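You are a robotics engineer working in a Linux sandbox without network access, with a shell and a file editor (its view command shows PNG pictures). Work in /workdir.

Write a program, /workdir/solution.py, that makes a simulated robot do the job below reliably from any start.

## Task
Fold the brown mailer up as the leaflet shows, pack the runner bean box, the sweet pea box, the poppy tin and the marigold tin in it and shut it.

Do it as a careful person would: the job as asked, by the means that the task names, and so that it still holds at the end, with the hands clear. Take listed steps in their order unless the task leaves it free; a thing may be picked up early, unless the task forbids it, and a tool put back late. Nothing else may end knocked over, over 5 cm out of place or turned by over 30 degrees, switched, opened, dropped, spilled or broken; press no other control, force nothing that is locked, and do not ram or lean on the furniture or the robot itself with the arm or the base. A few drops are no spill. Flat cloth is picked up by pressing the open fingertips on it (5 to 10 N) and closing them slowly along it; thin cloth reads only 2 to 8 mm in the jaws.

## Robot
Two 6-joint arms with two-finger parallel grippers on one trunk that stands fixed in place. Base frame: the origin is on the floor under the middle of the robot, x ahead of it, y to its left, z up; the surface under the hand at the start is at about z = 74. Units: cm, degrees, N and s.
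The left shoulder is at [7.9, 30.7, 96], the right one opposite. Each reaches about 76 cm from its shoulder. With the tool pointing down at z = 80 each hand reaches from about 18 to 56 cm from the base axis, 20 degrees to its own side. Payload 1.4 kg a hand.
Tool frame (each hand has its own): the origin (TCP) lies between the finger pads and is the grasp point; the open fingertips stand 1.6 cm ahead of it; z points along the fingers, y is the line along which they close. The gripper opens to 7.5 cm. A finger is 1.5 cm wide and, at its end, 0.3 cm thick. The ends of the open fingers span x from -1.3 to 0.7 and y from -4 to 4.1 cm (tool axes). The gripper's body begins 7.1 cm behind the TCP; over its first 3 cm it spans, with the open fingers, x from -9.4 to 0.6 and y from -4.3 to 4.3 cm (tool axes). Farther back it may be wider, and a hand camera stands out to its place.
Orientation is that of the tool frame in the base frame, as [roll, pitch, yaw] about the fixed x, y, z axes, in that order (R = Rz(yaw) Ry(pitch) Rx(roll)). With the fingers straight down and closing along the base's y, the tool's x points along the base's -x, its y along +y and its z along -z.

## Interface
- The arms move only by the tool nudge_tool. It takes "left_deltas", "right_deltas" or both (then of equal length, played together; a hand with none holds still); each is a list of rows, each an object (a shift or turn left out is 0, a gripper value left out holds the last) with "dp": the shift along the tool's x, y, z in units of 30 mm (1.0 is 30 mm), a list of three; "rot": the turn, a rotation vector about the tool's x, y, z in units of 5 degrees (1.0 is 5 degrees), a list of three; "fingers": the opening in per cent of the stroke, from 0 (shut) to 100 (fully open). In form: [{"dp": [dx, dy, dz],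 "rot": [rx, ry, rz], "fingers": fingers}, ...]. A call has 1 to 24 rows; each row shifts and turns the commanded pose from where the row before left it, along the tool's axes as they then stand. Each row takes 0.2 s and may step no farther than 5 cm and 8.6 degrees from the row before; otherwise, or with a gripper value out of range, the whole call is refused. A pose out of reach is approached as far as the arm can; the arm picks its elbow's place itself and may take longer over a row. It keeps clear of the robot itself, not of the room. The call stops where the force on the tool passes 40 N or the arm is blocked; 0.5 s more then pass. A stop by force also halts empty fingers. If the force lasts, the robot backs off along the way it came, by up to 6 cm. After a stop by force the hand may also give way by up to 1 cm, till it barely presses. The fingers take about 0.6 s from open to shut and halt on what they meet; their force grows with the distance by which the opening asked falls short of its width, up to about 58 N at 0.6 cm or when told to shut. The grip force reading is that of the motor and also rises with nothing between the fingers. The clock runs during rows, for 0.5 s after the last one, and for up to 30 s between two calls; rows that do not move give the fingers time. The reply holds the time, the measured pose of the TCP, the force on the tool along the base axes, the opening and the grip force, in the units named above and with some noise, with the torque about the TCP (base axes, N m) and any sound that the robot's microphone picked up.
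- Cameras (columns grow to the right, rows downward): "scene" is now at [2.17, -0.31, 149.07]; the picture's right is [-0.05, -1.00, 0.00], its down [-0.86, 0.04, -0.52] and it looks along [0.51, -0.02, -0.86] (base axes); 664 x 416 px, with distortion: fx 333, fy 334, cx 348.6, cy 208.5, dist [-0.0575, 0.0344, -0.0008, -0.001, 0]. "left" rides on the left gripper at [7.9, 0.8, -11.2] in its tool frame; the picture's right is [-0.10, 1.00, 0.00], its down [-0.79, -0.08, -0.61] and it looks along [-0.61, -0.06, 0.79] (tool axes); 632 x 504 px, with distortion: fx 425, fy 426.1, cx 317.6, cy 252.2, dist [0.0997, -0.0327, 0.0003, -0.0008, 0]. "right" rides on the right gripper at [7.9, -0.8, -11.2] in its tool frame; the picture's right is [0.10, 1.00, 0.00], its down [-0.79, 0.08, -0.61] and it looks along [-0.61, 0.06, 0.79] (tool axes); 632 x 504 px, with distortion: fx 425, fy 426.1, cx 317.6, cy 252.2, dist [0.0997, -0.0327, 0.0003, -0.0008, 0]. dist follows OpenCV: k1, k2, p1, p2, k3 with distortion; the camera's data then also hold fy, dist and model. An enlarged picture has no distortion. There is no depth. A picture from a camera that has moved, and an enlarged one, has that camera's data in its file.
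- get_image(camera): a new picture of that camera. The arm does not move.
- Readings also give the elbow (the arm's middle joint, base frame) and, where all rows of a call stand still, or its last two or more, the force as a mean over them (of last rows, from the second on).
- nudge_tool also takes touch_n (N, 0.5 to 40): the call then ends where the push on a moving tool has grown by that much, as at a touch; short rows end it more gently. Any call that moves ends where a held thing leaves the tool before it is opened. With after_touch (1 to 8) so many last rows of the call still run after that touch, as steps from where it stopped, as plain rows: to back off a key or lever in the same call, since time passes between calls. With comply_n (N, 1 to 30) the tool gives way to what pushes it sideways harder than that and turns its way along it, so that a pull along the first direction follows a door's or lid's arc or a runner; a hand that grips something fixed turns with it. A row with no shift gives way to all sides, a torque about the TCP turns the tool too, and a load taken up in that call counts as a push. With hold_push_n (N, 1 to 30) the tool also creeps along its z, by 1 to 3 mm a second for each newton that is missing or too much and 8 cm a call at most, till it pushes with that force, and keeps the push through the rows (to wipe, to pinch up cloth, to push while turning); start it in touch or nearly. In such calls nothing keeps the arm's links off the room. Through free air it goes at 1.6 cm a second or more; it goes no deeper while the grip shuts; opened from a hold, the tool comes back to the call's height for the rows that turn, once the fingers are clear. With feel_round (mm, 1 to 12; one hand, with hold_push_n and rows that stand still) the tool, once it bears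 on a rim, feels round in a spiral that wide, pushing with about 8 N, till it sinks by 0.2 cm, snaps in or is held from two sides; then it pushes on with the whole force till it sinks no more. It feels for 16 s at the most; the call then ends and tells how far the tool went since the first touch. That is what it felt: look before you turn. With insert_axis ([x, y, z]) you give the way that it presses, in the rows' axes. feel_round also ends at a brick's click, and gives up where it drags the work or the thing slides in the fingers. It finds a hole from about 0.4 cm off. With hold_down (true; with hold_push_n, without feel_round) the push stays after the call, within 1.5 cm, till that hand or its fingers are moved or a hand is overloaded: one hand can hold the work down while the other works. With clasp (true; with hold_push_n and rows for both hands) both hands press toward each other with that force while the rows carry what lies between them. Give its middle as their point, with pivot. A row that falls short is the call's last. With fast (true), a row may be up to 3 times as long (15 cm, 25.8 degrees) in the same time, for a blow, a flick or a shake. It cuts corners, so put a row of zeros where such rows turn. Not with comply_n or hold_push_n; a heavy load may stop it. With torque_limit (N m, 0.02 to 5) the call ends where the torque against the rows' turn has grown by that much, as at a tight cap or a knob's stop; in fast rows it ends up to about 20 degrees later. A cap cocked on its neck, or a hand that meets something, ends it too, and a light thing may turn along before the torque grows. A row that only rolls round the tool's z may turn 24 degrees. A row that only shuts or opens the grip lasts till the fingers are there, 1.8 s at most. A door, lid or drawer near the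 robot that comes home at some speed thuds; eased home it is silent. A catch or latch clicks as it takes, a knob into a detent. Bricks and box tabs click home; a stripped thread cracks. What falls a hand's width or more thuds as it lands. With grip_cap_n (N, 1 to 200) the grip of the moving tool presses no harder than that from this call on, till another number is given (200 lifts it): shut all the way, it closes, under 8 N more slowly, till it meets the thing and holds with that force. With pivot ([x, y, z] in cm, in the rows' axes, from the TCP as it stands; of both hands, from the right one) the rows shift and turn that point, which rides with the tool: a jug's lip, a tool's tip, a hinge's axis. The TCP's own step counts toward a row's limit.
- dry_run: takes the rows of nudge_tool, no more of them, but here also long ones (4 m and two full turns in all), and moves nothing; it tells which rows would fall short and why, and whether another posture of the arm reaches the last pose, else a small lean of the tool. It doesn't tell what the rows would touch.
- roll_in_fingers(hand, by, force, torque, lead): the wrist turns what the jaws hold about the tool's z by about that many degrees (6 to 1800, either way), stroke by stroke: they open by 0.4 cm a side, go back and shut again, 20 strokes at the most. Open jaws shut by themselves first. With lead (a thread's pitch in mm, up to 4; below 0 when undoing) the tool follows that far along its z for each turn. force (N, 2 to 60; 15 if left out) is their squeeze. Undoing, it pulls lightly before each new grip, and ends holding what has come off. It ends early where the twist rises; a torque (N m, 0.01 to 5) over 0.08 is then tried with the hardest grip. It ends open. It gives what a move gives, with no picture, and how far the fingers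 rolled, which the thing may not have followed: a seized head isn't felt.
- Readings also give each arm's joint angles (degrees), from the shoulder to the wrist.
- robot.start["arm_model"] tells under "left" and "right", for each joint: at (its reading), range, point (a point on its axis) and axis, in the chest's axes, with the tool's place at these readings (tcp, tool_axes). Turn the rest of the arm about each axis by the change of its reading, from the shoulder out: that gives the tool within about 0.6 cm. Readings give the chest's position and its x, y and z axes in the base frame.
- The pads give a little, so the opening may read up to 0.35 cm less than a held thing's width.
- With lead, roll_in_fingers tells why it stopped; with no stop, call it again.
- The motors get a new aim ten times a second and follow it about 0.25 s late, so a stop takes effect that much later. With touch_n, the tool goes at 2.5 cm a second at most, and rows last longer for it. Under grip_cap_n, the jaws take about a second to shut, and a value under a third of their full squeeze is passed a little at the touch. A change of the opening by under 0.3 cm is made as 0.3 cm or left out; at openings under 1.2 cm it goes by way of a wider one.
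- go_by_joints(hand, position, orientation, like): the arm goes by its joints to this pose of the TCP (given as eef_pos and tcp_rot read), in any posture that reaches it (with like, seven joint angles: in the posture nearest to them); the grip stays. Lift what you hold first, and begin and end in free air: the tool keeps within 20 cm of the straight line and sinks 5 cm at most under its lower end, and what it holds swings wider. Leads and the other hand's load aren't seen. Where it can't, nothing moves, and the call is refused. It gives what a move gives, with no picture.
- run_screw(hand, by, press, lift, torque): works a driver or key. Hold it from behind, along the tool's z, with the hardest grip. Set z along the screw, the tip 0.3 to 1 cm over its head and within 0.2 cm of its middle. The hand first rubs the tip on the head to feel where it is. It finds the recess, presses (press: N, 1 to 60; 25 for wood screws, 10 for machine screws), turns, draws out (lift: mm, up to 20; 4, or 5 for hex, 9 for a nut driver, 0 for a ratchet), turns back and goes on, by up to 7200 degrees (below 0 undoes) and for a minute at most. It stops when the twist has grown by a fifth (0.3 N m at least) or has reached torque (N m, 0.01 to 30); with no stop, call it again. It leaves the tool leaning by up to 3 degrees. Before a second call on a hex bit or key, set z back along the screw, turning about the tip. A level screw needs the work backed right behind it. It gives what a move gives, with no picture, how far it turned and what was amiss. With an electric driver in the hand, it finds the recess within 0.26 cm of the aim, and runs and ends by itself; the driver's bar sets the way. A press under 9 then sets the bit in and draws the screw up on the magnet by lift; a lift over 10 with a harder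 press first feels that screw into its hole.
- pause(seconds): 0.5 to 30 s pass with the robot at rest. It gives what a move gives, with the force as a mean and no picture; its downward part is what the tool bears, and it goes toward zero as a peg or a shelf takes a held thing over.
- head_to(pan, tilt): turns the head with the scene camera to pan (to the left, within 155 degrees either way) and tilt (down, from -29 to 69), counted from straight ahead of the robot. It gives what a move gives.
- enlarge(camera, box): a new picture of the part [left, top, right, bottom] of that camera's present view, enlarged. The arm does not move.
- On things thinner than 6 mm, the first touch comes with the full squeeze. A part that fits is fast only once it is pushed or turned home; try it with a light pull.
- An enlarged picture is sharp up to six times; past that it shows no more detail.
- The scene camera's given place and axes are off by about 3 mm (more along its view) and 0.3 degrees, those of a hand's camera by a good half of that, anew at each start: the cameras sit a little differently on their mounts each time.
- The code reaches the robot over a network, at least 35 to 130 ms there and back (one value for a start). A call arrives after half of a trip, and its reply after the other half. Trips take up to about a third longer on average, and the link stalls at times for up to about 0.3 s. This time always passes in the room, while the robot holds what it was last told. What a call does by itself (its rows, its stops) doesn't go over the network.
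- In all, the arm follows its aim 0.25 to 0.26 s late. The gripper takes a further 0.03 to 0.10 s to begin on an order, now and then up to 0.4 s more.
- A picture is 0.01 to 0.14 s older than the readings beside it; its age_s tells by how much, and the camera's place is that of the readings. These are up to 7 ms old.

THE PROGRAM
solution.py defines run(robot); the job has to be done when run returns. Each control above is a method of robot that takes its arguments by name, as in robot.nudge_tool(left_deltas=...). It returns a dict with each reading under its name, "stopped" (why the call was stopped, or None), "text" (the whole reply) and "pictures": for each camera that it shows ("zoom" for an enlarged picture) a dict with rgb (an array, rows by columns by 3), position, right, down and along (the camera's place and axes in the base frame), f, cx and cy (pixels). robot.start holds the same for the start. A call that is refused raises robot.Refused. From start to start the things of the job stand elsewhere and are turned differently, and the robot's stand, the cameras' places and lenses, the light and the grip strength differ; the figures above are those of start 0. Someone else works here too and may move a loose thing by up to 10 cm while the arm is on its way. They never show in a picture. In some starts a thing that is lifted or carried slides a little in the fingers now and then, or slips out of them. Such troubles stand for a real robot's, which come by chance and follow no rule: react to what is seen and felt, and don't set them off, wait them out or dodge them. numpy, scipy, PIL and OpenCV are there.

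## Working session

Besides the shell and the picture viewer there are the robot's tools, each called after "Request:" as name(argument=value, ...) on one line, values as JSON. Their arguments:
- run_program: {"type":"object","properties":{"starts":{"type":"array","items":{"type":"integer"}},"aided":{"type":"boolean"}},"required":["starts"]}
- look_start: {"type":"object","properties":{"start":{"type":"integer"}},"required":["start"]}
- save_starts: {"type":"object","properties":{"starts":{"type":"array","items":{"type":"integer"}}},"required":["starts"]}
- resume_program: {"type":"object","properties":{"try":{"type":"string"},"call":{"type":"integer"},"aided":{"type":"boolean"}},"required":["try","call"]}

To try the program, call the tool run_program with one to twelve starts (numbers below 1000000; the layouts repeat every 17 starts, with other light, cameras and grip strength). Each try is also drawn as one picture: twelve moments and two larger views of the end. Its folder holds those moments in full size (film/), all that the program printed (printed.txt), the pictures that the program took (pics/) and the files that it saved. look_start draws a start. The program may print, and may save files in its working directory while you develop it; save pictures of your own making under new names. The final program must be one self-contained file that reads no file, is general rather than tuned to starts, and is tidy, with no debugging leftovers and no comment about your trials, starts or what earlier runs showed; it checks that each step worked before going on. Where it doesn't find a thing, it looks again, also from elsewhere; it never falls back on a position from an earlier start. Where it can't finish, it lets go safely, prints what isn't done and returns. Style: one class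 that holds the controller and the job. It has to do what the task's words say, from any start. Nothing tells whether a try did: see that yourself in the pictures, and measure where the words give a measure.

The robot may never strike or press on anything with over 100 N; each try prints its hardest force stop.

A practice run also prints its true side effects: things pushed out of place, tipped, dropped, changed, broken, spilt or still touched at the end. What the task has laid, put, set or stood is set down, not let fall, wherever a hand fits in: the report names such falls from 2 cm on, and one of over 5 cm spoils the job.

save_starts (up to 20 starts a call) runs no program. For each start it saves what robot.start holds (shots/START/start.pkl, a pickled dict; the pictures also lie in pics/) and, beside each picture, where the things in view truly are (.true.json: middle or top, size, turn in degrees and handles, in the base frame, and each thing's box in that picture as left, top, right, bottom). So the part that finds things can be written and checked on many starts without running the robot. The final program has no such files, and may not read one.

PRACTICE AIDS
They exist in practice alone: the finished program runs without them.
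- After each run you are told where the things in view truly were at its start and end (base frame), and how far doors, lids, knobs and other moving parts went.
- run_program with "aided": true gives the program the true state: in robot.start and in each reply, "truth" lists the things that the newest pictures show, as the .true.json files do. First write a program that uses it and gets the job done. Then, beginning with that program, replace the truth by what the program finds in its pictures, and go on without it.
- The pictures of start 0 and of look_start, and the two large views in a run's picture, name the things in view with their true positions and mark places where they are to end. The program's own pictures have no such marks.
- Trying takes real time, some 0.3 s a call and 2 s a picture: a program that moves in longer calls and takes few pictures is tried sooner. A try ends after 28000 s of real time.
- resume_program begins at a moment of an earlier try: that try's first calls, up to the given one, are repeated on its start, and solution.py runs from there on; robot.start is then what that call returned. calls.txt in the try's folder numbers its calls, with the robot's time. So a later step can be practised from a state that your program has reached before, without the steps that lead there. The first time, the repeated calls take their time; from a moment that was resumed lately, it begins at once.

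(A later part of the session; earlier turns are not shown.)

```bash
cd /workdir; ls; wc -l src/*; cat src/a_head.py
```

```text
__pycache__
bak
ck
dev
geo.py
pics
runs
shots
solution.py
src
start0
   311 src/a_head.py
   326 src/b_motion.py
   291 src/c_vision.py
   243 src/d_packs.py
    84 src/e_slide.py
   296 src/f_fold.py
    50 src/g_pack.py
    96 src/h_lid.py
    98 src/i_job.py
    75 src/z_dev.py
  1870 total
"""Fold a roll-end mailer, pack four seed packs in it and shut it.

Lengths are in cm and angles in degrees. The mailer's own axes are u (along its
length), v (from the front wall to the lid) and w (up from the table).
"""
import re
from collections import namedtuple
from itertools import permutations, product

import cv2
import numpy as np
from scipy.ndimage import map_coordinates
from scipy.optimize import least_squares
from scipy.spatial import KDTree
from scipy.spatial.transform import Rotation

X, Y, Z = np.eye(3)
DOWN = np.diag([-1.0, 1.0, -1.0])
HANDS = ("left", "right")
OTHER = {"left": "right", "right": "left"}
SIDE = {"left": -1, "right": 1}  # sign of u on each hand's side of the mailer
TABLE = 74.0
STAND_FRONT = 15.4  # of the block that carries the arms, 6 to 16 cm over the table
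CARD = 0.28

TIP = np.array([-0.25, 0.0, 1.6])  # end of the shut fingers, in tool axes
JOINTS = [0, 1, 3, 4, 5, 6]
LINK_MASS = np.array([0.6, 1.45, 1.0, 0.45, 0.35, 1.0])
# Errors of an arm: joint zeros, mount, camera seat and sag per N m.
ERROR_MEAN = np.r_[np.zeros(18), 0.05, 0.03, 0.2, 0.35]
ERROR_SPREAD = np.r_[0.7, 0.7, 0.7, 3, 3, 3, [0.8] * 6, [0.17] * 6, 0.02, 0.03, 0.07, 0.15]
WRIST_PLAY = np.array([0, 0, 0, 0.15, 0.1, 0])
WRIST_BEND, ELBOW_BEND = 82, 38  # the most and the least that is asked of them
EASY_POSTURE = np.array([0.0, 40, 90, 30, 90, 0])
GENTLE_GRIP = 9  # N
STIFFNESS = np.array([70, 70, 70, 11, 9, 8])  # of the joints, N m per radian
# Balls (x, y, z from the fingertips, radius) that cover one finger, and the rest of the hand.
FINGER_BALLS = np.array([(0, 0, -0.8, 1.0), (-0.8, 0.3, -2.8, 1.9), (-2, 0.7, -5.5, 2.8), (-6, 0.7, -7.5, 2.6)])
HAND_BALLS = np.array([*product((-1.3, -7), (-2.5, 2.5), (-10,), (3,)), (-4.2, 0, -14, 3.6),
                       (-4.2, 0, -18, 3.6), (4, 0, -14, 1.5), (9, 0, -14, 2.6)])

HALF_BLANK = [
    (0, -10.38), (0.55, -10.53), (0.95, -10.92), (1.1, -11.45), (9.82, -11.45), (9.82, -11.27),
    (12.53, -11.05), (15, -9.66), (15, -6.35), (14.62, -5.96), (15.92, -5.82), (15.92, -5.4),
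    (22.16, -5.08), (22.16, 5.08), (15.92, 5.4), (15.92, 5.82), (14.62, 5.96), (15, 6.38),
    (15, 9.73), (12.53, 11.09), (9.82, 11.27), (9.82, 11.5), (8.98, 11.5), (8.98, 11.7),
    (9.98, 11.92), (10.97, 12.48), (11.97, 13.47), (12.96, 14.85), (13.82, 16.39), (13.82, 20.1),
    (8.98, 21.8), (8.98, 22.49), (8.47, 22.49), (8.47, 25.5), (8.2, 26.5), (7.25, 27.4),
    (6.25, 27.68), (0, 27.68)]
OUTLINE = np.array(HALF_BLANK + [(-u, v) for u, v in HALF_BLANK[-2:0:-1]])
SLOTS = [np.array([(9.2, 1.78), (9.2, 4.16), (9.65, 4.16), (9.65, 1.78)])[::a * b] * (a, b)
         for a in (1, -1) for b in (1, -1)]
# Inside corners of the outline where a fingertip can stand, and the way that each opens.
NOTCHES = [(np.array([side * u, v, 0]), np.array([side * a, b, 0])) for side in (1, -1)
           for u, v, a, b in ((11.4, 11.9, 0.96, 0.28), (15.6, 6.4, 0.7, 0.7),
                              (15.6, -6.4, 0.7, -0.7), (9.1, 22.7, 0.7, 0.7))]
HUB = np.array([0, 5.5, 0])  # the middle of the whole blank
TABLE_HUE = np.array([-0.24, 0.22])  # log(R/G), log(G/B)

# Each panel's parent, a point on its crease, the way that it extends from there, and its
# corners in the flat blank. Of those in the middle only the half at +u is listed.
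MIDDLE_PANELS = {
    "floor": (None, None, None, [(10.08, -5.65), (10.08, 5.65)]),
    "front": ("floor", (0, -5.65), (0, -1), [(9.82, -11.45), (9.82, -5.65)]),
    "back": ("floor", (0, 5.65), (0, 1), [(9.82, 5.65), (9.82, 11.46)]),
    "lid": ("back", (0, 11.46), (0, 1), [(8.98, 11.46), (8.98, 22.46)]),
    "flap": ("lid", (0, 22.46), (0, 1),
             [(8.47, 22.46), (8.47, 25.5), (8.2, 26.5), (7.25, 27.4), (6.25, 27.68)])}
SIDE_PANELS = {
    "front ear": ("front", (9.75, 0), (1, 0), [(9.75, -11.27), (12.53, -11.05), (15, -9.66),
                                              (15, -6.35), (14.62, -5.96), (9.75, -5.96)]),
    "back ear": ("back", (9.75, 0), (1, 0), [(9.75, 5.96), (14.62, 5.96), (15, 6.38),
                                            (15, 9.73), (12.53, 11.09), (9.75, 11.27)]),
    "wing": ("lid", (8.95, 0), (1, 0), [(8.95, 11.7), (9.98, 11.92), (10.97, 12.48), (11.97, 13.47),
                                       (12.96, 14.85), (13.82, 16.39), (13.82, 20.1), (8.95, 21.8)]),
    "outer": ("floor", (10.08, 0), (1, 0), [(10.08, -5.82), (15.9, -5.82), (15.9, 5.82), (10.08, 5.82)]),
    "top": ("outer", (15.9, 0), (1, 0), [(15.9, -5.4), (16.57, -5.37), (16.57, 5.37), (15.9, 5.4)]),
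    "inner": ("top", (16.57, 0), (1, 0), [(16.57, -5.37), (22.16, -5.08), (22.16, 5.08), (16.57, 5.37)])}
Panel = namedtuple("Panel", "parent crease way corners")
PANELS = {name: Panel(parent, crease, way, np.array(half + [(-u, v) for u, v in half[::-1]]))
          for name, (parent, crease, way, half) in MIDDLE_PANELS.items()}
PANELS.update({
    f"{hand} {name}": Panel(parent if parent in MIDDLE_PANELS else f"{hand} {parent}",
                            (side * crease[0], 0), (side, 0), np.array(corners[::side]) * (side, 1))
    for hand, side in SIDE.items() for name, (parent, crease, _, corners) in SIDE_PANELS.items()})

# Where the mailer stands, and how far each panel is folded (for the floor: tipped).
State = namedtuple("State", "origin axes angles")
LOCKED_SIDE = {"outer": 90, "top": 80, "inner": 99, "front ear": 90, "back ear": 90}

# Each seed pack's size and hue, and the side of the mailer that it goes to.
Kind = namedtuple("Kind", "size hue side")
PACKS = {"runner bean box": Kind((8.5, 5.2, 2.0), (-0.54, 0.51), -1),
         "sweet pea box": Kind((7.5, 4.8, 1.8), (0.37, -0.62), 1),
         "poppy tin": Kind((6.2, 4.2, 1.7), (1.05, 0.1), -1),
         "marigold tin": Kind((6.2, 4.2, 1.7), (0.55, 0.8), 1)}
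# A pack as it lies: the middle of its underside, its axes, and its size along them.
Pack = namedtuple("Pack", "foot axes size")
# A hand's hold on a pack: the fingertips' place and axes in the pack's axes, and its width there.
Grasp = namedtuple("Grasp", "hand tip axes width")

# Where the fingertips are to be, how far open, and the force (N) that they are to exert.
Waypoint = namedtuple("Waypoint", "tip axes opening push", defaults=(None, None, np.zeros(3)))


class Unfinished(Exception):
    """A step of the job could not be done."""


class Interrupted(Unfinished):
    """A try at a step went wrong on the way; after a new look it may be made again."""


def vec(*values):
    return np.array(values, float)


def unit(v):
    return np.asarray(v, float) / np.linalg.norm(v)


def sin(degrees):
    return np.sin(np.radians(degrees))


def cos(degrees):
    return np.cos(np.radians(degrees))


def wrap(degrees, period=360):
    return (degrees + period / 2) % period - period / 2


def turn(axis, degrees=1.0):
    """Rotation matrix about a unit axis, or for a rotation vector in degrees."""
    return cv2.Rodrigues(np.radians(np.asarray(axis, float) * degrees))[0]


def turn_of(matrix):
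    """Rotation vector, in degrees."""
    return Rotation.from_matrix(matrix).as_rotvec(degrees=True)


def frame(z, x):
    """Tool axes with the fingers along z and the camera's side toward x."""
    z = unit(z)
    x = unit(x - np.dot(x, z) * z)
    return np.column_stack([x, np.cross(z, x), z])


def folded(angles):
    """For each panel, the rotation and shift that take it from the flat blank to its place."""
    tipped = turn(X, -angles.get("floor", 0))  # about the back crease
    poses = {"floor": (tipped, CARD / 2 * Z + 5.65 * (Y - tipped[:, 1]))}
    for name, (parent, crease, way, _) in PANELS.items():
        if parent:
            rotation, shift = poses[parent]
            bent = rotation @ turn((way[1], -way[0], 0), angles.get(name, 0))
            poses[name] = bent, shift + (rotation - bent)[:, :2] @ crease
    return poses


def panel_points(corners, gap=1.5):
    """Points that cover a panel."""
    grid = np.array([*product(*map(np.arange, corners.min(0), corners.max(0), (gap, gap)))])
    return np.vstack([corners, along_edges(corners, gap)[0].reshape(-1, 2), grid[depth_in(corners, grid) > 0.5]])


def camera_pose(picture):
    return picture["position"], np.column_stack([picture[k] for k in ("right", "down", "along")])


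def posed(picture, position, axes):
    return dict(picture, position=position, right=axes[:, 0], down=axes[:, 1], along=axes[:, 2])


def project(picture, points):
    """Pixels of points; those far outside the view come out negative."""
    d = np.asarray(points, float) - picture["position"]
    depth = d @ picture["along"]
    ahead = depth > 0.55 * np.linalg.norm(d, axis=-1)
    depth = np.where(ahead, depth, 1.0)
    x, y = d @ picture["right"] / depth, d @ picture["down"] / depth
    if "dist" in picture:
        k1, k2, p1, p2, k3 = picture["dist"]
        r2 = x * x + y * y
        gain = 1 + r2 * (k1 + r2 * (k2 + r2 * k3))
        x, y = (x * gain + 2 * p1 * x * y + p2 * (r2 + 2 * x * x),
                y * gain + 2 * p2 * x * y + p1 * (r2 + 2 * y * y))
    pixels = np.stack([picture["f"] * x + picture["cx"],
                       picture.get("fy", picture["f"]) * y + picture["cy"]], -1)
    return np.where(ahead[..., None], pixels, -99.0)


def in_view(picture, pixels, border=0):
    height, width = picture["rgb"].shape[:2]
    return np.all((pixels > border) & (pixels < vec(width, height) - 1 - border), axis=-1)


def sample(image, pixels):
    """Values of an image on a grid of pixels."""
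    pixels = pixels.astype(np.float32)
    return cv2.remap(np.asarray(image, np.float32), pixels[..., 0], pixels[..., 1], cv2.INTER_LINEAR)


def depth_in(polygon, points):
    """How far points lie inside a convex counter-clockwise polygon; negative outside."""
    edges = np.roll(polygon, -1, 0) - polygon
    inward = edges[:, ::-1] * (-1, 1) / np.linalg.norm(edges, axis=1)[:, None]
    return np.min(np.asarray(points)[..., :2] @ inward.T - np.sum(polygon * inward, axis=1), axis=-1)


def hand_hull(opening):
    """Outermost points of the fingers, the gripper's body and the camera, from the fingertips."""
    fingers = [(x, side * (opening / 2 + thick), z) for side in (-1, 1)
               for z, thick, back in ((0, 0.3, -0.6), (-2.6, 0.9, -2.8), (-5.6, 2.3, -5.8))
               for x in (back, 0.85)]
    return np.array(fingers + [*product((-9.2, -4, 0.9), (-4.3, 0, 4.3), (-8.7,)),
                               *product((10.6,), (-2, 2), (-12.3, -15.5))])


def hover(point):
    """Where the fingertips wait, a little short of a waypoint."""
    return point.tip - 4 * point.axes[:, 2] + 1.2 * Z


def along_edges(polygon, gap=0.4):
    """Points along a counter-clockwise polygon, and the outward normals there."""
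    points, normals = [], []
    for a, b in zip(polygon, np.roll(polygon, -1, 0)):
        length = np.linalg.norm(b - a)
        count = int(length / gap + 0.2)
        for k in range(count):
            points.append(a + (b - a) * (k + 0.5) / count)
            normals.append(vec(b[1] - a[1], a[0] - b[0]) / length)
    return np.array(points), np.array(normals)


def blank_model():
    """A map of the panels in the flat blank (10 cells a cm), their corners, and points on their edges.

    A corner is (panel, u, v, w). An edge point has its direction too, and 1 if it is a cut edge.
    """
    cells, corners, edges = np.full((600, 600), 255, np.uint8), [], []
    for k, panel in enumerate(PANELS.values()):
        cv2.fillConvexPoly(cells, np.round(10 * panel.corners + 300).astype(np.int32), k)
        corners += [(k, *corner, w) for corner in panel.corners for w in (-CARD / 2, CARD / 2)]
        for point, normal in zip(*along_edges(panel.corners, 0.7)):
            cut = all(depth_in(other.corners, point + 0.08 * normal) < 0 for other in PANELS.values())
            if cut or normal @ (panel.way or (0, 0)) < -0.999:
                edges.append((k, *point, 0, -normal[1], normal[0], 0, cut))
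    return cells, np.array(corners), np.array(edges)


PANEL_MAP, CORNERS, EDGES = blank_model()


def panel_poses(state):
    """Rotations and shifts that take the panels from the flat blank into the room."""
    rotations, shifts = map(np.array, zip(*folded(state.angles).values()))
    return state.axes @ rotations, state.origin + shifts @ state.axes.T


def placed(poses, points):
    """Points of the flat blank, each with its panel's number in front, in the room."""
    panels = points[:, 0].astype(int)
    return np.einsum("nij,nj->ni", poses[0][panels], points[:, 1:4]) + poses[1][panels]


def silhouette(picture, poses):
    pixels = np.round(16 * project(picture, placed(poses, CORNERS))).astype(np.int32)
    shape = np.zeros(picture["rgb"].shape[:2], np.uint8)
    for corners in np.split(pixels, 1 + np.flatnonzero(np.diff(CORNERS[:, 0]))):
        cv2.fillConvexPoly(shape, cv2.convexHull(corners), 1, shift=4)
    return shape


def in_sight(picture, poses, points):
    """Which points no panel hides from the camera."""
    rotations, shifts = poses
    eye = np.einsum("ki,kij->kj", picture["position"] - shifts, rotations)[:, None]
    local = (points - shifts[:, None]) @ rotations
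    part = local[..., 2] / (local[..., 2] - eye[..., 2])
    cells = np.clip(10 * (local + part[..., None] * (eye - local)) + 300.5, 0, 599).astype(int)
    crossed = PANEL_MAP[cells[..., 1], cells[..., 0]] == np.arange(len(eye))[:, None]
    return ~np.any(crossed & (part > 0.004), axis=0)


def likeness(picture, evidence):
    """A function that tells how well a state of the mailer fits a picture's colours and edges."""
    level = cv2.GaussianBlur(np.log(picture["rgb"][..., 0].astype(np.float32) + 12), (0, 0), 0.8)
    dy, dx = np.gradient(level)
    slopes = cv2.GaussianBlur(np.dstack([dy * dy, -2 * dx * dy, dx * dx]), (0, 0), 1.3)
    scale = picture["f"] / 80  # pixels to a cm
    onward = EDGES[:, :4] + np.pad(0.35 * EDGES[:, 4:7], ((0, 0), (1, 0)))
    contrast, weight = np.where(EDGES[:, 7], [[0.06], [1.0]], [[0.025], [0.4]])

    def score(state):
        poses = panel_poses(state)
        shape, points = silhouette(picture, poses), placed(poses, EDGES)
        pixels = project(picture, points)
        x, y = (project(picture, placed(poses, onward)) - pixels).T
        length = np.hypot(x, y) + 1e-6
        energy = np.abs(np.sum(sample(slopes, pixels[None])[0] * np.c_[x * x, x * y, y * y], axis=1))
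        gain = (energy / (energy + (contrast * length) ** 2) - 0.3) * weight * 2 * length / scale
        return (cv2.mean(evidence, shape)[0] * cv2.countNonZero(shape) / scale ** 2
                + np.sum(gain[in_sight(picture, poses, points) & in_view(picture, pixels)]))

    return score
```

```bash
cd /workdir; cat src/b_motion.py src/h_lid.py src/i_job.py
```

```text
class MailerJob:
    """The controller of the two arms, and the job."""

    def __init__(self, robot):
        self.robot = robot
        self.reply = robot.start
        self.chain, self.camera_seat = {}, {}
        for hand in HANDS:
            model = robot.start["arm_model"][hand]
            chest = np.array(robot.start["chest position"])
            self.chain[hand] = dict(
                at=np.array(model["at"])[JOINTS], range=np.array(model["range"])[JOINTS],
                point=np.array(model["point"])[JOINTS] + chest,
                axis=np.array([unit(model["axis"][j]) for j in JOINTS]),
                tcp=model["tcp"] + chest,
                axes=Rotation.from_matrix(np.transpose(model["tool_axes"])).as_matrix())
            tcp, axes = self.reading(hand)
            position, view = camera_pose(robot.start["pictures"][hand])
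            self.camera_seat[hand] = axes.T @ (position - tcp), axes.T @ view
        self.lens = {hand: robot.start["pictures"][hand] for hand in HANDS}
        self.errors = {hand: ERROR_MEAN.copy() for hand in HANDS}
        self.command = {hand: self.reading(hand) for hand in HANDS}
        self.aim = {hand: Waypoint(*self.tip(hand)) for hand in HANDS}
        self.astray = False  # whether a cut move has left the commanded poses unknown
        self.clicks = 0
        self.scene_fix = np.zeros(3), np.eye(3)
        self.origin, self.axes, self.angles = None, None, dict.fromkeys(PANELS, 0.0)
        self.seen = None  # the mailer's state at the last look
        self.locked = []  # the hands on whose sides the walls are locked
        self.overview, self.top, self.leaflet = None, None, None
        self.middle = 0.0  # y of the place where the work is done
        self.packs = {}  # those on the table
        self.packed = {}  # those in the mailer, and how high their tops are

    # ----- Kinematics -----

    def forward(self, hand, angles):
        """TCP, tool axes, and the joints' points and axes, by the nominal model."""
        chain = self.chain[hand]
        rotation, shift = np.eye(3), np.zeros(3)
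        points, axes = [], []
        for point, axis, angle in zip(chain["point"], chain["axis"], angles - chain["at"]):
            points.append(rotation @ point + shift)
            axes.append(rotation @ axis)
            rotation = rotation @ turn(axis, angle)
            shift = points[-1] - rotation @ point
        return (rotation @ chain["tcp"] + shift, rotation @ chain["axes"],
                np.array(points), np.array(axes))

    def inverse(self, hand, tcp, axes, guess=None):
        """Joint angles for a pose, and by how many degrees they stay within their ranges."""
        chain = self.chain[hand]
        angles = EASY_POSTURE if guess is None else guess
        for _ in range(40):
            now, now_axes, points, joint_axes = self.forward(hand, angles)
            miss = np.r_[tcp - now, 15 * cv2.Rodrigues(axes @ now_axes.T)[0].ravel()]
            if np.linalg.norm(miss) < 0.01:
                low, high = chain["range"].T
                return angles, min(np.min(angles - low), np.min(high - angles))
            jacobian = np.vstack([np.cross(joint_axes, now - points).T, 15 * joint_axes.T])
            step = np.degrees(np.linalg.solve(jacobian.T @ jacobian + (0.3 + miss @ miss) * np.eye(6),
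                                              jacobian.T @ miss))
            angles = angles + step * min(1, 25 / np.abs(step).max())
            angles[2] = max(angles[2], 1)
        return angles, -10 * np.linalg.norm(miss)

    def gravity_torques(self, hand, angles):
        tcp, axes, points, joint_axes = self.forward(hand, angles)
        centres = np.vstack([points[0], (points[1:4] + points[2:5]) / 2,
                             tcp + axes @ (-4.4, 0, -16.6), tcp + axes @ (-4, 0, -8.5)])
        moments = [LINK_MASS[j:] @ (centres[j:] - points[j]) for j in range(6)]
        return 0.0981 * np.sum(np.cross(moments, -Z) * joint_axes, axis=1)

    def true_pose(self, hand, angles, errors=None, torques=None):
        """Where the TCP truly is at these joint readings."""
        errors = self.errors[hand] if errors is None else errors
        torques = self.gravity_torques(hand, angles) if torques is None else torques
        sag = np.r_[0, errors[18:], 0] * torques + WRIST_PLAY * np.tanh(torques / 0.05)
        tcp, axes, points, _ = self.forward(hand, angles + errors[:6] + sag)
        mount = turn(errors[9:12])
        return points[0] + errors[6:9] + mount @ (tcp - points[0]), mount @ axes

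    def true_camera(self, hand, tcp, axes, errors=None):
        errors = self.errors[hand] if errors is None else errors
        position, view = self.camera_seat[hand]
        return tcp + axes @ (position + errors[12:15]), axes @ turn(errors[15:18]) @ view

    def reading(self, hand):
        return (np.array(self.reply[hand + "_eef_pos"]),
                Rotation.from_euler("xyz", self.reply[hand + "_tcp_rot"], degrees=True).as_matrix())

    def joints(self, hand, pose=None):
        """Joint angles at a pose as it is read (the present one by default)."""
        guess = np.array(self.reply[hand + "_joint angles"])[JOINTS]
        return self.inverse(hand, *(pose or self.reading(hand)), guess)[0]

    def tip(self, hand, pose=None):
        """True place of the fingertips' middle, and the true tool axes."""
        tcp, axes = self.true_pose(hand, self.joints(hand, pose))
        return tcp + axes @ TIP, axes

    def jacobian(self, hand, angles):
        """How the tip moves with the joints, in m per radian."""
        tcp, axes, points, joint_axes = self.forward(hand, angles)
        return np.cross(joint_axes, tcp + axes @ TIP - points).T / 100

    def order_for(self, hand, tip, axes, push, angles):
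        """The pose to command so that the tip truly gets there and pushes with that force.

        Where the wrist would bend or the elbow stretch too far, the hand leans as much as it must.
        """
        for _ in range(15):
            read, read_axes, _, joint_axes = self.forward(hand, angles)
            tcp, true_axes = self.true_pose(hand, angles)
            order = tip - axes @ TIP + read - tcp, read_axes @ true_axes.T @ axes
            before, solved = angles, self.inverse(hand, *order, angles)[0]
            if solved[2] > ELBOW_BEND / 2:
                angles = solved
            lean = (0.6 * (solved[3] - np.clip(solved[3], -WRIST_BEND, WRIST_BEND))
                    + 0.12 * max(ELBOW_BEND - solved[2], 0))
            if abs(lean) > 0.4:
                axes = turn(joint_axes[3], -np.clip(lean, -4, 4)) @ axes
            elif np.abs(angles - before).max() < 1:
                break
        if push.any():
            give = np.degrees(push @ self.jacobian(hand, angles) / STIFFNESS)
            limits = self.chain[hand]["range"] + (1.5, -1.5)
            order = self.forward(hand, np.clip(angles + give, *limits.T))[:2]
        return order, angles

    # ----- Motion -----

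    def rows_through(self, ways, step, swing):
        """Cut the hands' waypoints into rows that they play together, slowing down toward the table."""
        rows = {hand: [] for hand in ways}
        last = {hand: self.aim[hand] for hand in ways}
        for k in range(max(len(way) for way in ways.values())):
            legs, count = {}, 1
            for hand, way in ways.items():
                start, goal = last[hand], Waypoint(*way[min(k, len(way) - 1)])
                last[hand] = goal = goal._replace(
                    tip=start.tip if goal.tip is None else np.array(goal.tip, float),
                    axes=start.axes if goal.axes is None else goal.axes)
                spin = turn_of(start.axes.T @ goal.axes)
                legs[hand] = start, goal, spin
                count = max(count, int(np.linalg.norm(goal.tip - start.tip) / step + 0.999),
                            int(np.linalg.norm(goal.push - start.push) / 3 + 0.999),
                            int(np.linalg.norm(spin) / swing + 0.999))
            part = 0
            while part < 1:
                stride = 1 / count
                for start, goal, _ in legs.values():
                    sink = max(start.tip[2] - goal.tip[2], 1e-6)
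                    stride = min(stride, max(0.4 * (start.tip[2] - part * sink - TABLE), 0.6) / sink)
                part = part + stride if part + stride < 0.999 else 1
                for hand, (start, goal, spin) in legs.items():
                    opening = goal.opening
                    if opening is not None and start.opening is not None:
                        opening = start.opening + part * (opening - start.opening)
                    rows[hand].append(Waypoint(
                        start.tip + part * (goal.tip - start.tip), start.axes @ turn(spin, part),
                        opening, start.push + part * (goal.push - start.push)))
        return rows

    def move(self, ways, step=4.0, swing=8.0, carrying=False, **options):
        """Play waypoints for one hand or both. False if the move was cut short.

        Card that snaps away from the fingers stops a call; unless carrying, the move goes on.
        """
        rows = self.rows_through(ways, step, swing)
        total = len(next(iter(rows.values())))
        for first in range(0, total, 24):
            deltas = {hand + "_deltas": self.deltas(hand, rows[hand][first:first + 24])
                      for hand in rows}
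            self.reply = self.robot.nudge_tool(**deltas, **options)
            self.trace(deltas)
            text = self.reply["text"]
            self.clicks += "".join(re.findall("heard:.*", text)).count("click")
            if self.reply["stopped"] or "out of reach" in text:
                aims, self.astray = dict(self.aim), True
                for hand in HANDS:
                    self.command[hand] = self.reading(hand)
                    self.aim[hand] = Waypoint(*self.tip(hand))
                slipped = re.search(r"row (\d+).*held thing left", text)
                if carrying or not slipped:
                    return False
                done = first + int(slipped[1]) - 1
                rest = {hand: rows[hand][done:] if hand in rows else [aims[hand]] for hand in HANDS}
                return self.move(rest, step, swing, **options)
        return True

    def go(self, ways, **options):
        """A move that has to run to its end."""
        if not self.move(ways, **options):
            raise Interrupted("a move was cut short")

    def deltas(self, hand, rows):
        """The rows as steps from the commanded pose."""
        angles, steps = self.joints(hand, self.command[hand]), []
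        for row in rows:
            (last, last_axes), aim = self.command[hand], self.aim[hand]
            shift, spin = np.zeros(3), np.zeros(3)
            if not all(np.allclose(row[k], aim[k]) for k in (0, 1, 3)):
                (order, axes), angles = self.order_for(hand, row.tip, row.axes, row.push, angles)
                shift, spin = last_axes.T @ (order - last), turn_of(last_axes.T @ axes)
                shift *= min(1, 4.9 / max(np.linalg.norm(shift), 1e-9))
                spin *= min(1, 8.5 / max(np.linalg.norm(spin), 1e-9))
            steps.append({"dp": (shift / 3).tolist(), "rot": (spin / 5).tolist()})
            if row.opening is not None:
                steps[-1]["fingers"] = float(np.clip(row.opening / 7.5 * 100, 0, 100))
            self.command[hand] = last + last_axes @ shift, last_axes @ turn(spin)
            self.aim[hand] = row if row.opening is not None else row._replace(opening=aim.opening)
        return steps

    def lag(self, hand):
        """How far the tip stays from its aim: the push that it gives, as by a spring."""
        return self.tip(hand)[0] - self.aim[hand][0]

    def gap(self, hand):
        return self.reply[hand + "_finger_gap"]

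    def arm_balls(self, hand, angles, opening):
        """Centres and radii of balls that cover the hand, the wrist and the forearm."""
        tcp, axes, points, _ = self.forward(hand, angles + self.errors[hand][:6])
        finger = FINGER_BALLS + (0, opening / 2, 0, 0)
        balls = np.vstack([finger, finger * (1, -1, 1, 1), HAND_BALLS])
        centres = tcp + (balls[:, :3] + TIP) @ axes.T
        motor = points[4] + 0.6 * (points[4] - tcp - axes @ (-4.4, 0, -16.6))
        return (np.vstack([centres, motor, (motor + points[3]) / 2, np.linspace(points[3], points[2], 6)[:3]]),
                np.r_[balls[:, 3], 4, 4.2, 4.2, 4.2, 4.2])

    def card_points(self):
        """Points that cover the mailer as it now stands."""
        return self.origin + np.vstack([panel_points(PANELS[name].corners) @ rotation[:, :2].T + shift
                                        for name, (rotation, shift) in folded(self.angles).items()]) @ self.axes.T

    def obstacles(self, hand):
        """Points on the mailer, on the packs and round the other arm."""
        points = [self.card_points()] + [pack.foot + pack.size * (a, b, 1) @ pack.axes.T
                                         for pack in self.packs.values() for a, b in product((-0.5, 0, 0.5), repeat=2)]
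        other = OTHER[hand]
        centres, radii = self.arm_balls(other, self.joints(other), self.gap(other))
        points += [centres + (radii[:, None] + 1) * way for way in (X, -X, Y, -Y, Z, -Z)]
        return KDTree(np.vstack(points))

    def clearance(self, hand, angles, opening, obstacles):
        """How far the arm stays from the things, the table, the stand and what is beside the table."""
        centres, radii = self.arm_balls(hand, angles, opening)
        x, y, z = centres.T
        distances = (obstacles.query(centres)[0], z - TABLE, 1 - depth_in(self.leaflet, centres),
                     np.hypot(np.maximum(x - STAND_FRONT, 0), np.maximum(np.abs(z - 85) - 5.5, 0)),
                     6 + y - self.top[:, 1].min(), 6 + self.top[:, 1].max() - y)
        return np.min(distances - radii)

    def route(self, hand, first, last, opening):
        """Joint angles on a way between two postures that gives the obstacles a wide berth."""
        def leg(a, b):
            return np.linspace(a, b, int(np.abs((b - a) * (1.5, 1.5, 1.5, 1, 1, 0.7)).max() / 7) + 2)[1:]

        if self.origin is None:
            return leg(first, last)
        obstacles, rng = self.obstacles(hand), np.random.default_rng(0)
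        ends = [self.clearance(hand, angles, opening, obstacles) for angles in (first, last)]
        low, high = (self.chain[hand]["range"] + (8, -8)).T
        best, least = None, np.inf
        for spread in np.r_[0, np.linspace(3, 22, 250)]:
            via = first + rng.uniform(0.15, 0.85, 6 if spread else 1) * (last - first)
            via = np.clip(via + spread * rng.normal(size=6), low, high)
            path = np.vstack([leg(first, via), leg(via, last)])
            cost = 0.01 * len(path)
            for k, angles in enumerate(path[:-1]):
                wanted = min(3.5, ends[0] + 0.5 * k, ends[1] + 0.5 * (len(path) - 2 - k))
                cost += max(wanted - self.clearance(hand, angles, opening, obstacles), 0) ** 2
                if cost > least:
                    break
            if cost < least:
                best, least = path, cost
                if cost < 0.01 * len(path) + 0.1:
                    break
        self.dev_route(hand, spread, best, least, ends)
        return best

    def way_to(self, hand, tip, axes, opening=None):
        """Waypoints that take a free hand to a pose by its joints, never below both its ends."""
        last = self.order_for(hand, tip, axes, np.zeros(3), EASY_POSTURE)[1]
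        path = self.route(hand, self.joints(hand, self.command[hand]), last, max(self.gap(hand), opening or 0))
        floor, way = min(self.aim[hand].tip[2], tip[2]), []
        for angles in path[:-1]:
            tcp, turned = self.true_pose(hand, angles)
            way.append(Waypoint(np.maximum(tcp + turned @ TIP, (-np.inf, -np.inf, floor)), turned, opening))
        return way + [Waypoint(tip, axes, opening)]

    def park(self):
        """Draw the hands up and take them out of the scene camera's view."""
        places = {hand: vec(26, -46 * SIDE[hand], 96) for hand in HANDS}
        for _ in range(3):
            ways = {hand: [(np.r_[aim.tip[:2], TABLE + 7], None)]
                    for hand, aim in self.aim.items() if aim.tip[2] < TABLE + 5}
            if ways:
                self.move(ways)
            ways = {hand: self.way_to(hand, place, DOWN) for hand, place in places.items()
                    if np.linalg.norm(self.aim[hand].tip - place) > 2}
            if not ways or self.move(ways, step=4.8):
                break
            self.let_go()
        for hand in HANDS if self.astray else ():
            self.command[hand] = places[hand] + Z, DOWN
            self.reply = self.robot.go_by_joints(
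                hand=hand, position=self.command[hand][0].tolist(), orientation=[180, 0, 180])
            self.aim[hand] = Waypoint(*self.tip(hand, self.command[hand]))
        self.astray = False

    def let_go(self):
        """Open the fingers that hold something, and draw both hands back the way that they point."""
        ways = {}
        for hand in HANDS:
            (tip, axes), gap = self.tip(hand), self.gap(hand)
            held = gap > 0.1 and self.reply[hand + "_gripper_force"] > 3
            opening = min(gap + 2 * held, 7.5)
            ways[hand] = [(tip, axes, opening)] * 3 + [(tip - 9 * axes[:, 2] + Z, axes)]
        self.move(ways, step=1.5, grip_cap_n=200)

    def at(self, u, v, w=0.0):
        """A point given in the mailer's axes."""
        return self.origin + self.axes @ vec(u, v, w)


    # ----- Shutting -----

    def astride(self, hand, panel, u, v, angles, lean, opening, back=0.0):
        """A waypoint with a finger on each face of the flap or a wing, from its outer corner."""
        rotation, _ = folded({**self.angles, **angles})[panel]
        axes = self.axes @ rotation @ turn(Z, -SIDE[hand] * lean) @ frame(-Y, SIDE[hand] * X)
        point = self.on(panel, SIDE[hand] * u, v, angles, axes, opening, off=0)
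        return point._replace(tip=point.tip - back * axes[:, 2])

    def crease_flap(self):
        """One hand holds a side wall while the other bends the tuck flap in."""
        def flap(lid, angle, opening=0, back=0.0):
            return self.astride("right", "flap", 4, 24.3, {"lid": lid, "flap": angle}, 45, opening, back)

        lid, angle = self.angles["lid"], self.angles["flap"]
        axes = self.tool(0, 26)
        wall = self.at(-9.75, -1.5, 3)
        self.go({"left": self.way_to("left", wall + 6 * Z, axes, 3.5) + [(wall, axes)],
                 "right": self.way_to("right", *flap(lid, angle, 5, 6)[:3]) + [flap(lid, angle, 5)]})
        self.go({"left": [(None, None, 0)], "right": [(None, None, 0)]})
        self.st("gripped %.2f %.2f" % (self.gap("left"), self.gap("right")), *HANDS)
        self.angles["flap"] = 45
        self.go({"right": [flap(-a / 8, a) for a in range(15, 91, 15) if a > angle]}, swing=6)
        self.st("twisted", *HANDS)
        self.robot.pause(seconds=14)
        self.go({"right": [flap(-4, 75), flap(0, 55), flap(0, 52, 3), flap(0, 52, 3, 8)],
                 "left": [(None, None, 0)] * 2 + [(None, None, 3.5), (wall + 6 * Z, axes)]}, swing=6)

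    def crease_wings(self):
        """While one hand holds the lid by a wing, the other bends its wing in and pinches it flat."""
        def wing(hand, angle, opening=0, back=0.0):
            return self.astride(hand, f"{hand} wing", 11.7, 17.5, {f"{hand} wing": angle}, 60, opening, back)

        def lid(hand, u, opening, push=0.0):
            point = self.astride(hand, "lid", u, 17, {}, 63, opening)
            ahead = self.axes @ folded(self.angles)["lid"][0][:, 2]
            return point._replace(tip=point.tip + max(opening / 2 - 0.6, 0.2) * ahead,
                                  push=-push * SIDE[hand] * self.axes[:, 0])

        def pinch(hands):
            self.go({hand: [lid(hand, *stage) for stage in (
                (12.5, 4.1), (10.2, 4.1, 2), (9, 4, 3), (7.5, 3.6, 4), (5.8, 2.8, 2), (5.6, 1.1), (5.6, 1.1))]
                for hand in hands}, step=0.8)
            self.st("wing pinched %.2f" % self.gap(hands[0]), *HANDS)

        flat = {hand: self.angles[hand + " wing"] for hand in HANDS if self.angles[hand + " wing"] < 58}
        self.go({hand: self.way_to(hand, *wing(hand, flat[hand], 5, 4.5)[:3])
                 + [wing(hand, flat[hand], 5), wing(hand, flat[hand])] if hand in flat
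                 else self.way_to(hand, *lid(hand, 14.5, 4.1)[:3]) for hand in HANDS})
        self.angles.update({hand + " wing": 95 for hand in HANDS})
        if len(flat) < 2:
            pinch([hand for hand in HANDS if hand not in flat])
        for hand, first in flat.items():
            self.go({hand: [wing(hand, angle) for angle in range(15, 121, 15) if angle > first]}, swing=7.6)
            self.st("twisted", *HANDS)
            self.robot.pause(seconds=10)
            self.go({hand: [wing(hand, angle) for angle in (105, 90, 75, 62)]}, swing=7.6)
            self.go({hand: [wing(hand, 62, 3), wing(hand, 62, 3, 5), lid(hand, 14.5, 4.1), lid(hand, 12.5, 4.1)]})
            self.st("wing free", hand)
            pinch([hand])
        self.robot.pause(seconds=12)
        self.go({hand: [lid(hand, u, 3.2) for u in (5.6, 9, 13)] for hand in HANDS}, step=1.5)

    def tuck(self):
        """One hand stands behind the back wall; the other swings the lid down by its flap."""
        ahead = self.axes[:, 1]

        def flap(lid, angle, press=0.0, opening=5.5, off=0.25):
            point = self.on("flap", 0, 25.9, {"lid": lid, "flap": angle}, self.tool(18, 30, (-1, 0)), opening, press,
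                            off=off)
            return self.by_pad(point, -ahead)

        def top(lid, press, opening=7):
            point = self.on("lid", 0, 19.5, {"lid": lid}, self.tool(18, 8, (-1, 0)), opening, press, off=0.3)
            return self.by_pad(point, ahead)

        def stop(push=0.0, u=0.5, v=6.7):
            return Waypoint(self.at(u, v, 2.5), self.tool(-58, -7), 0, -push * ahead)

        start, bent = self.angles["lid"], self.angles["flap"]
        self.go({"right": self.way_to("right", stop(u=15, v=6).tip + 6 * Z, stop().axes, 0)
                 + [stop(u=10, v=7.7), stop(v=7.7), stop()],
                 "left": self.way_to("left", *flap(start, bent, off=4)[:3]) + [flap(start, bent, off=1)]})
        self.angles.update(lid=91, flap=88)
        for lid, angle, press, push in ((10, 62, 2, 0), (30, 72, 2.5, 0), (46, 80, 3.5, 1), (53, 98, 6, 3),
                                        (57, 114, 7, 5), (68, 112, 7, 5)):
            if lid > start - 8:
                self.go({"left": [flap(lid, angle, press)], "right": [stop(push)]}, step=1.2)
                self.st("lid %d %d" % (lid, angle), *HANDS)
        self.go({"left": [flap(68, 110, 7, 3.3)]}, step=1)
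        self.go({"left": [top(71, 2, 4.5), top(73, 2)], "right": [stop()]}, step=1)
        self.st("taken", *HANDS)
        self.go({"left": [top(90, force) for force in (3, 8, 14, 18)]}, step=1)
        self.st("pressed", "left")
        self.go({"left": [top(90, 0), top(50, 0)], "right": [stop(v=7.7), stop(u=10, v=7.7)]}, step=1.5)

    # ----- The job -----

    def repeat(self, action, done, *outcomes, tries=4):
        """Act and look until the mailer is as wanted. Outcomes are what a failed try may leave."""
        for _ in range(tries):
            if done():
                return
            try:
                action()
            except Interrupted as trouble:
                print(f"Looking again: {trouble}.")
                self.log("INTERRUPTED", trouble)
                self.let_go()
            self.look(*outcomes)
        if not done():
            raise Unfinished("the card does not stay as it should")

    def prepare(self):
        """Find the table and the blank, and calibrate both arms on the blank."""
        self.move({hand: [(None, None, 0)] for hand in HANDS})
        self.park()
        for pan, tilt in ((0, 62), (12, 58), (-12, 58), (0, 67)):
            self.robot.head_to(pan=pan, tilt=tilt)
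            try:
                self.survey()
                self.find_blank()
                break
            except Unfinished as trouble:
                print(f"Looking again: {trouble}.")
        else:
            raise Unfinished("the flat mailer was not found")
        for hand in HANDS:
            self.calibrate(hand)

    def face_robot(self):
        if not self.is_facing(2):
            self.repeat(self.carry, self.is_facing, tries=6)

    def do_walls(self):
        self.place_blank()
        self.repeat(self.raise_walls, lambda: min(self.angles["front"], self.angles["back"]) > 72,
                    dict(front=84, back=14, floor=12), dict(front=20, back=6, floor=6), dict(front=84, back=40))
        self.repeat(self.carry, self.is_facing, tries=6)

    def do_ears(self):
        for hand in HANDS[::-1]:
            self.face_robot()
            self.repeat(lambda: self.fold_ears(hand), lambda: not self.ears_out(hand), dict(front=78, back=66))

    def do_side(self, hand):
        def parts(*angles):
            return {f"{hand} {part}": angle for part, angle in zip(LOCKED_SIDE, angles)}

        def done():
            return self.clicks >= 2 and self.angles[hand + " outer"] > 80

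        def act():
            if self.ears_out(hand) and self.angles[hand + " outer"] < 15:
                return self.fold_ears(hand)
            self.lock_side(hand)

        self.face_robot()
        self.clicks = 0
        self.repeat(act, done, parts(0, 2, 14), parts(48, 15, 25), parts(50, 50, 50), tries=5)
        self.angles.update(parts(*LOCKED_SIDE.values()))
        self.seen = self.state()
        self.locked.append(hand)

    def do_creases(self):
        self.repeat(self.crease_flap, lambda: self.angles["flap"] > 28)
        self.repeat(self.crease_wings, lambda: min(self.angles[hand + " wing"] for hand in HANDS) > 84)

    def do_lid(self):
        self.repeat(self.tuck, lambda: self.angles["lid"] + self.angles["back"] > 176, dict(lid=42, flap=68))

    def steps(self):
        return {"finding the mailer": self.prepare,
                "laying the seed packs aside": self.clear_table,
                "raising the front and back walls": self.do_walls,
                "folding the ears in": self.do_ears,
                "locking the right side": lambda: self.do_side("right"),
                "locking the left side": lambda: self.do_side("left"),
                "packing the seeds": self.pack,
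                "bending the flap and the wings in": self.do_creases,
                "shutting the lid": self.do_lid}

    def work(self):
        steps = self.steps()
        for k, step in enumerate(steps.values()):
            try:
                step()
            except (Unfinished, self.robot.Refused) as trouble:
                print(f"Stopped, as {trouble}. Not done: {'; '.join(list(steps)[k:])}.")
                self.let_go()
                self.park()
                return
        print("The mailer is folded, packed and shut.")
```

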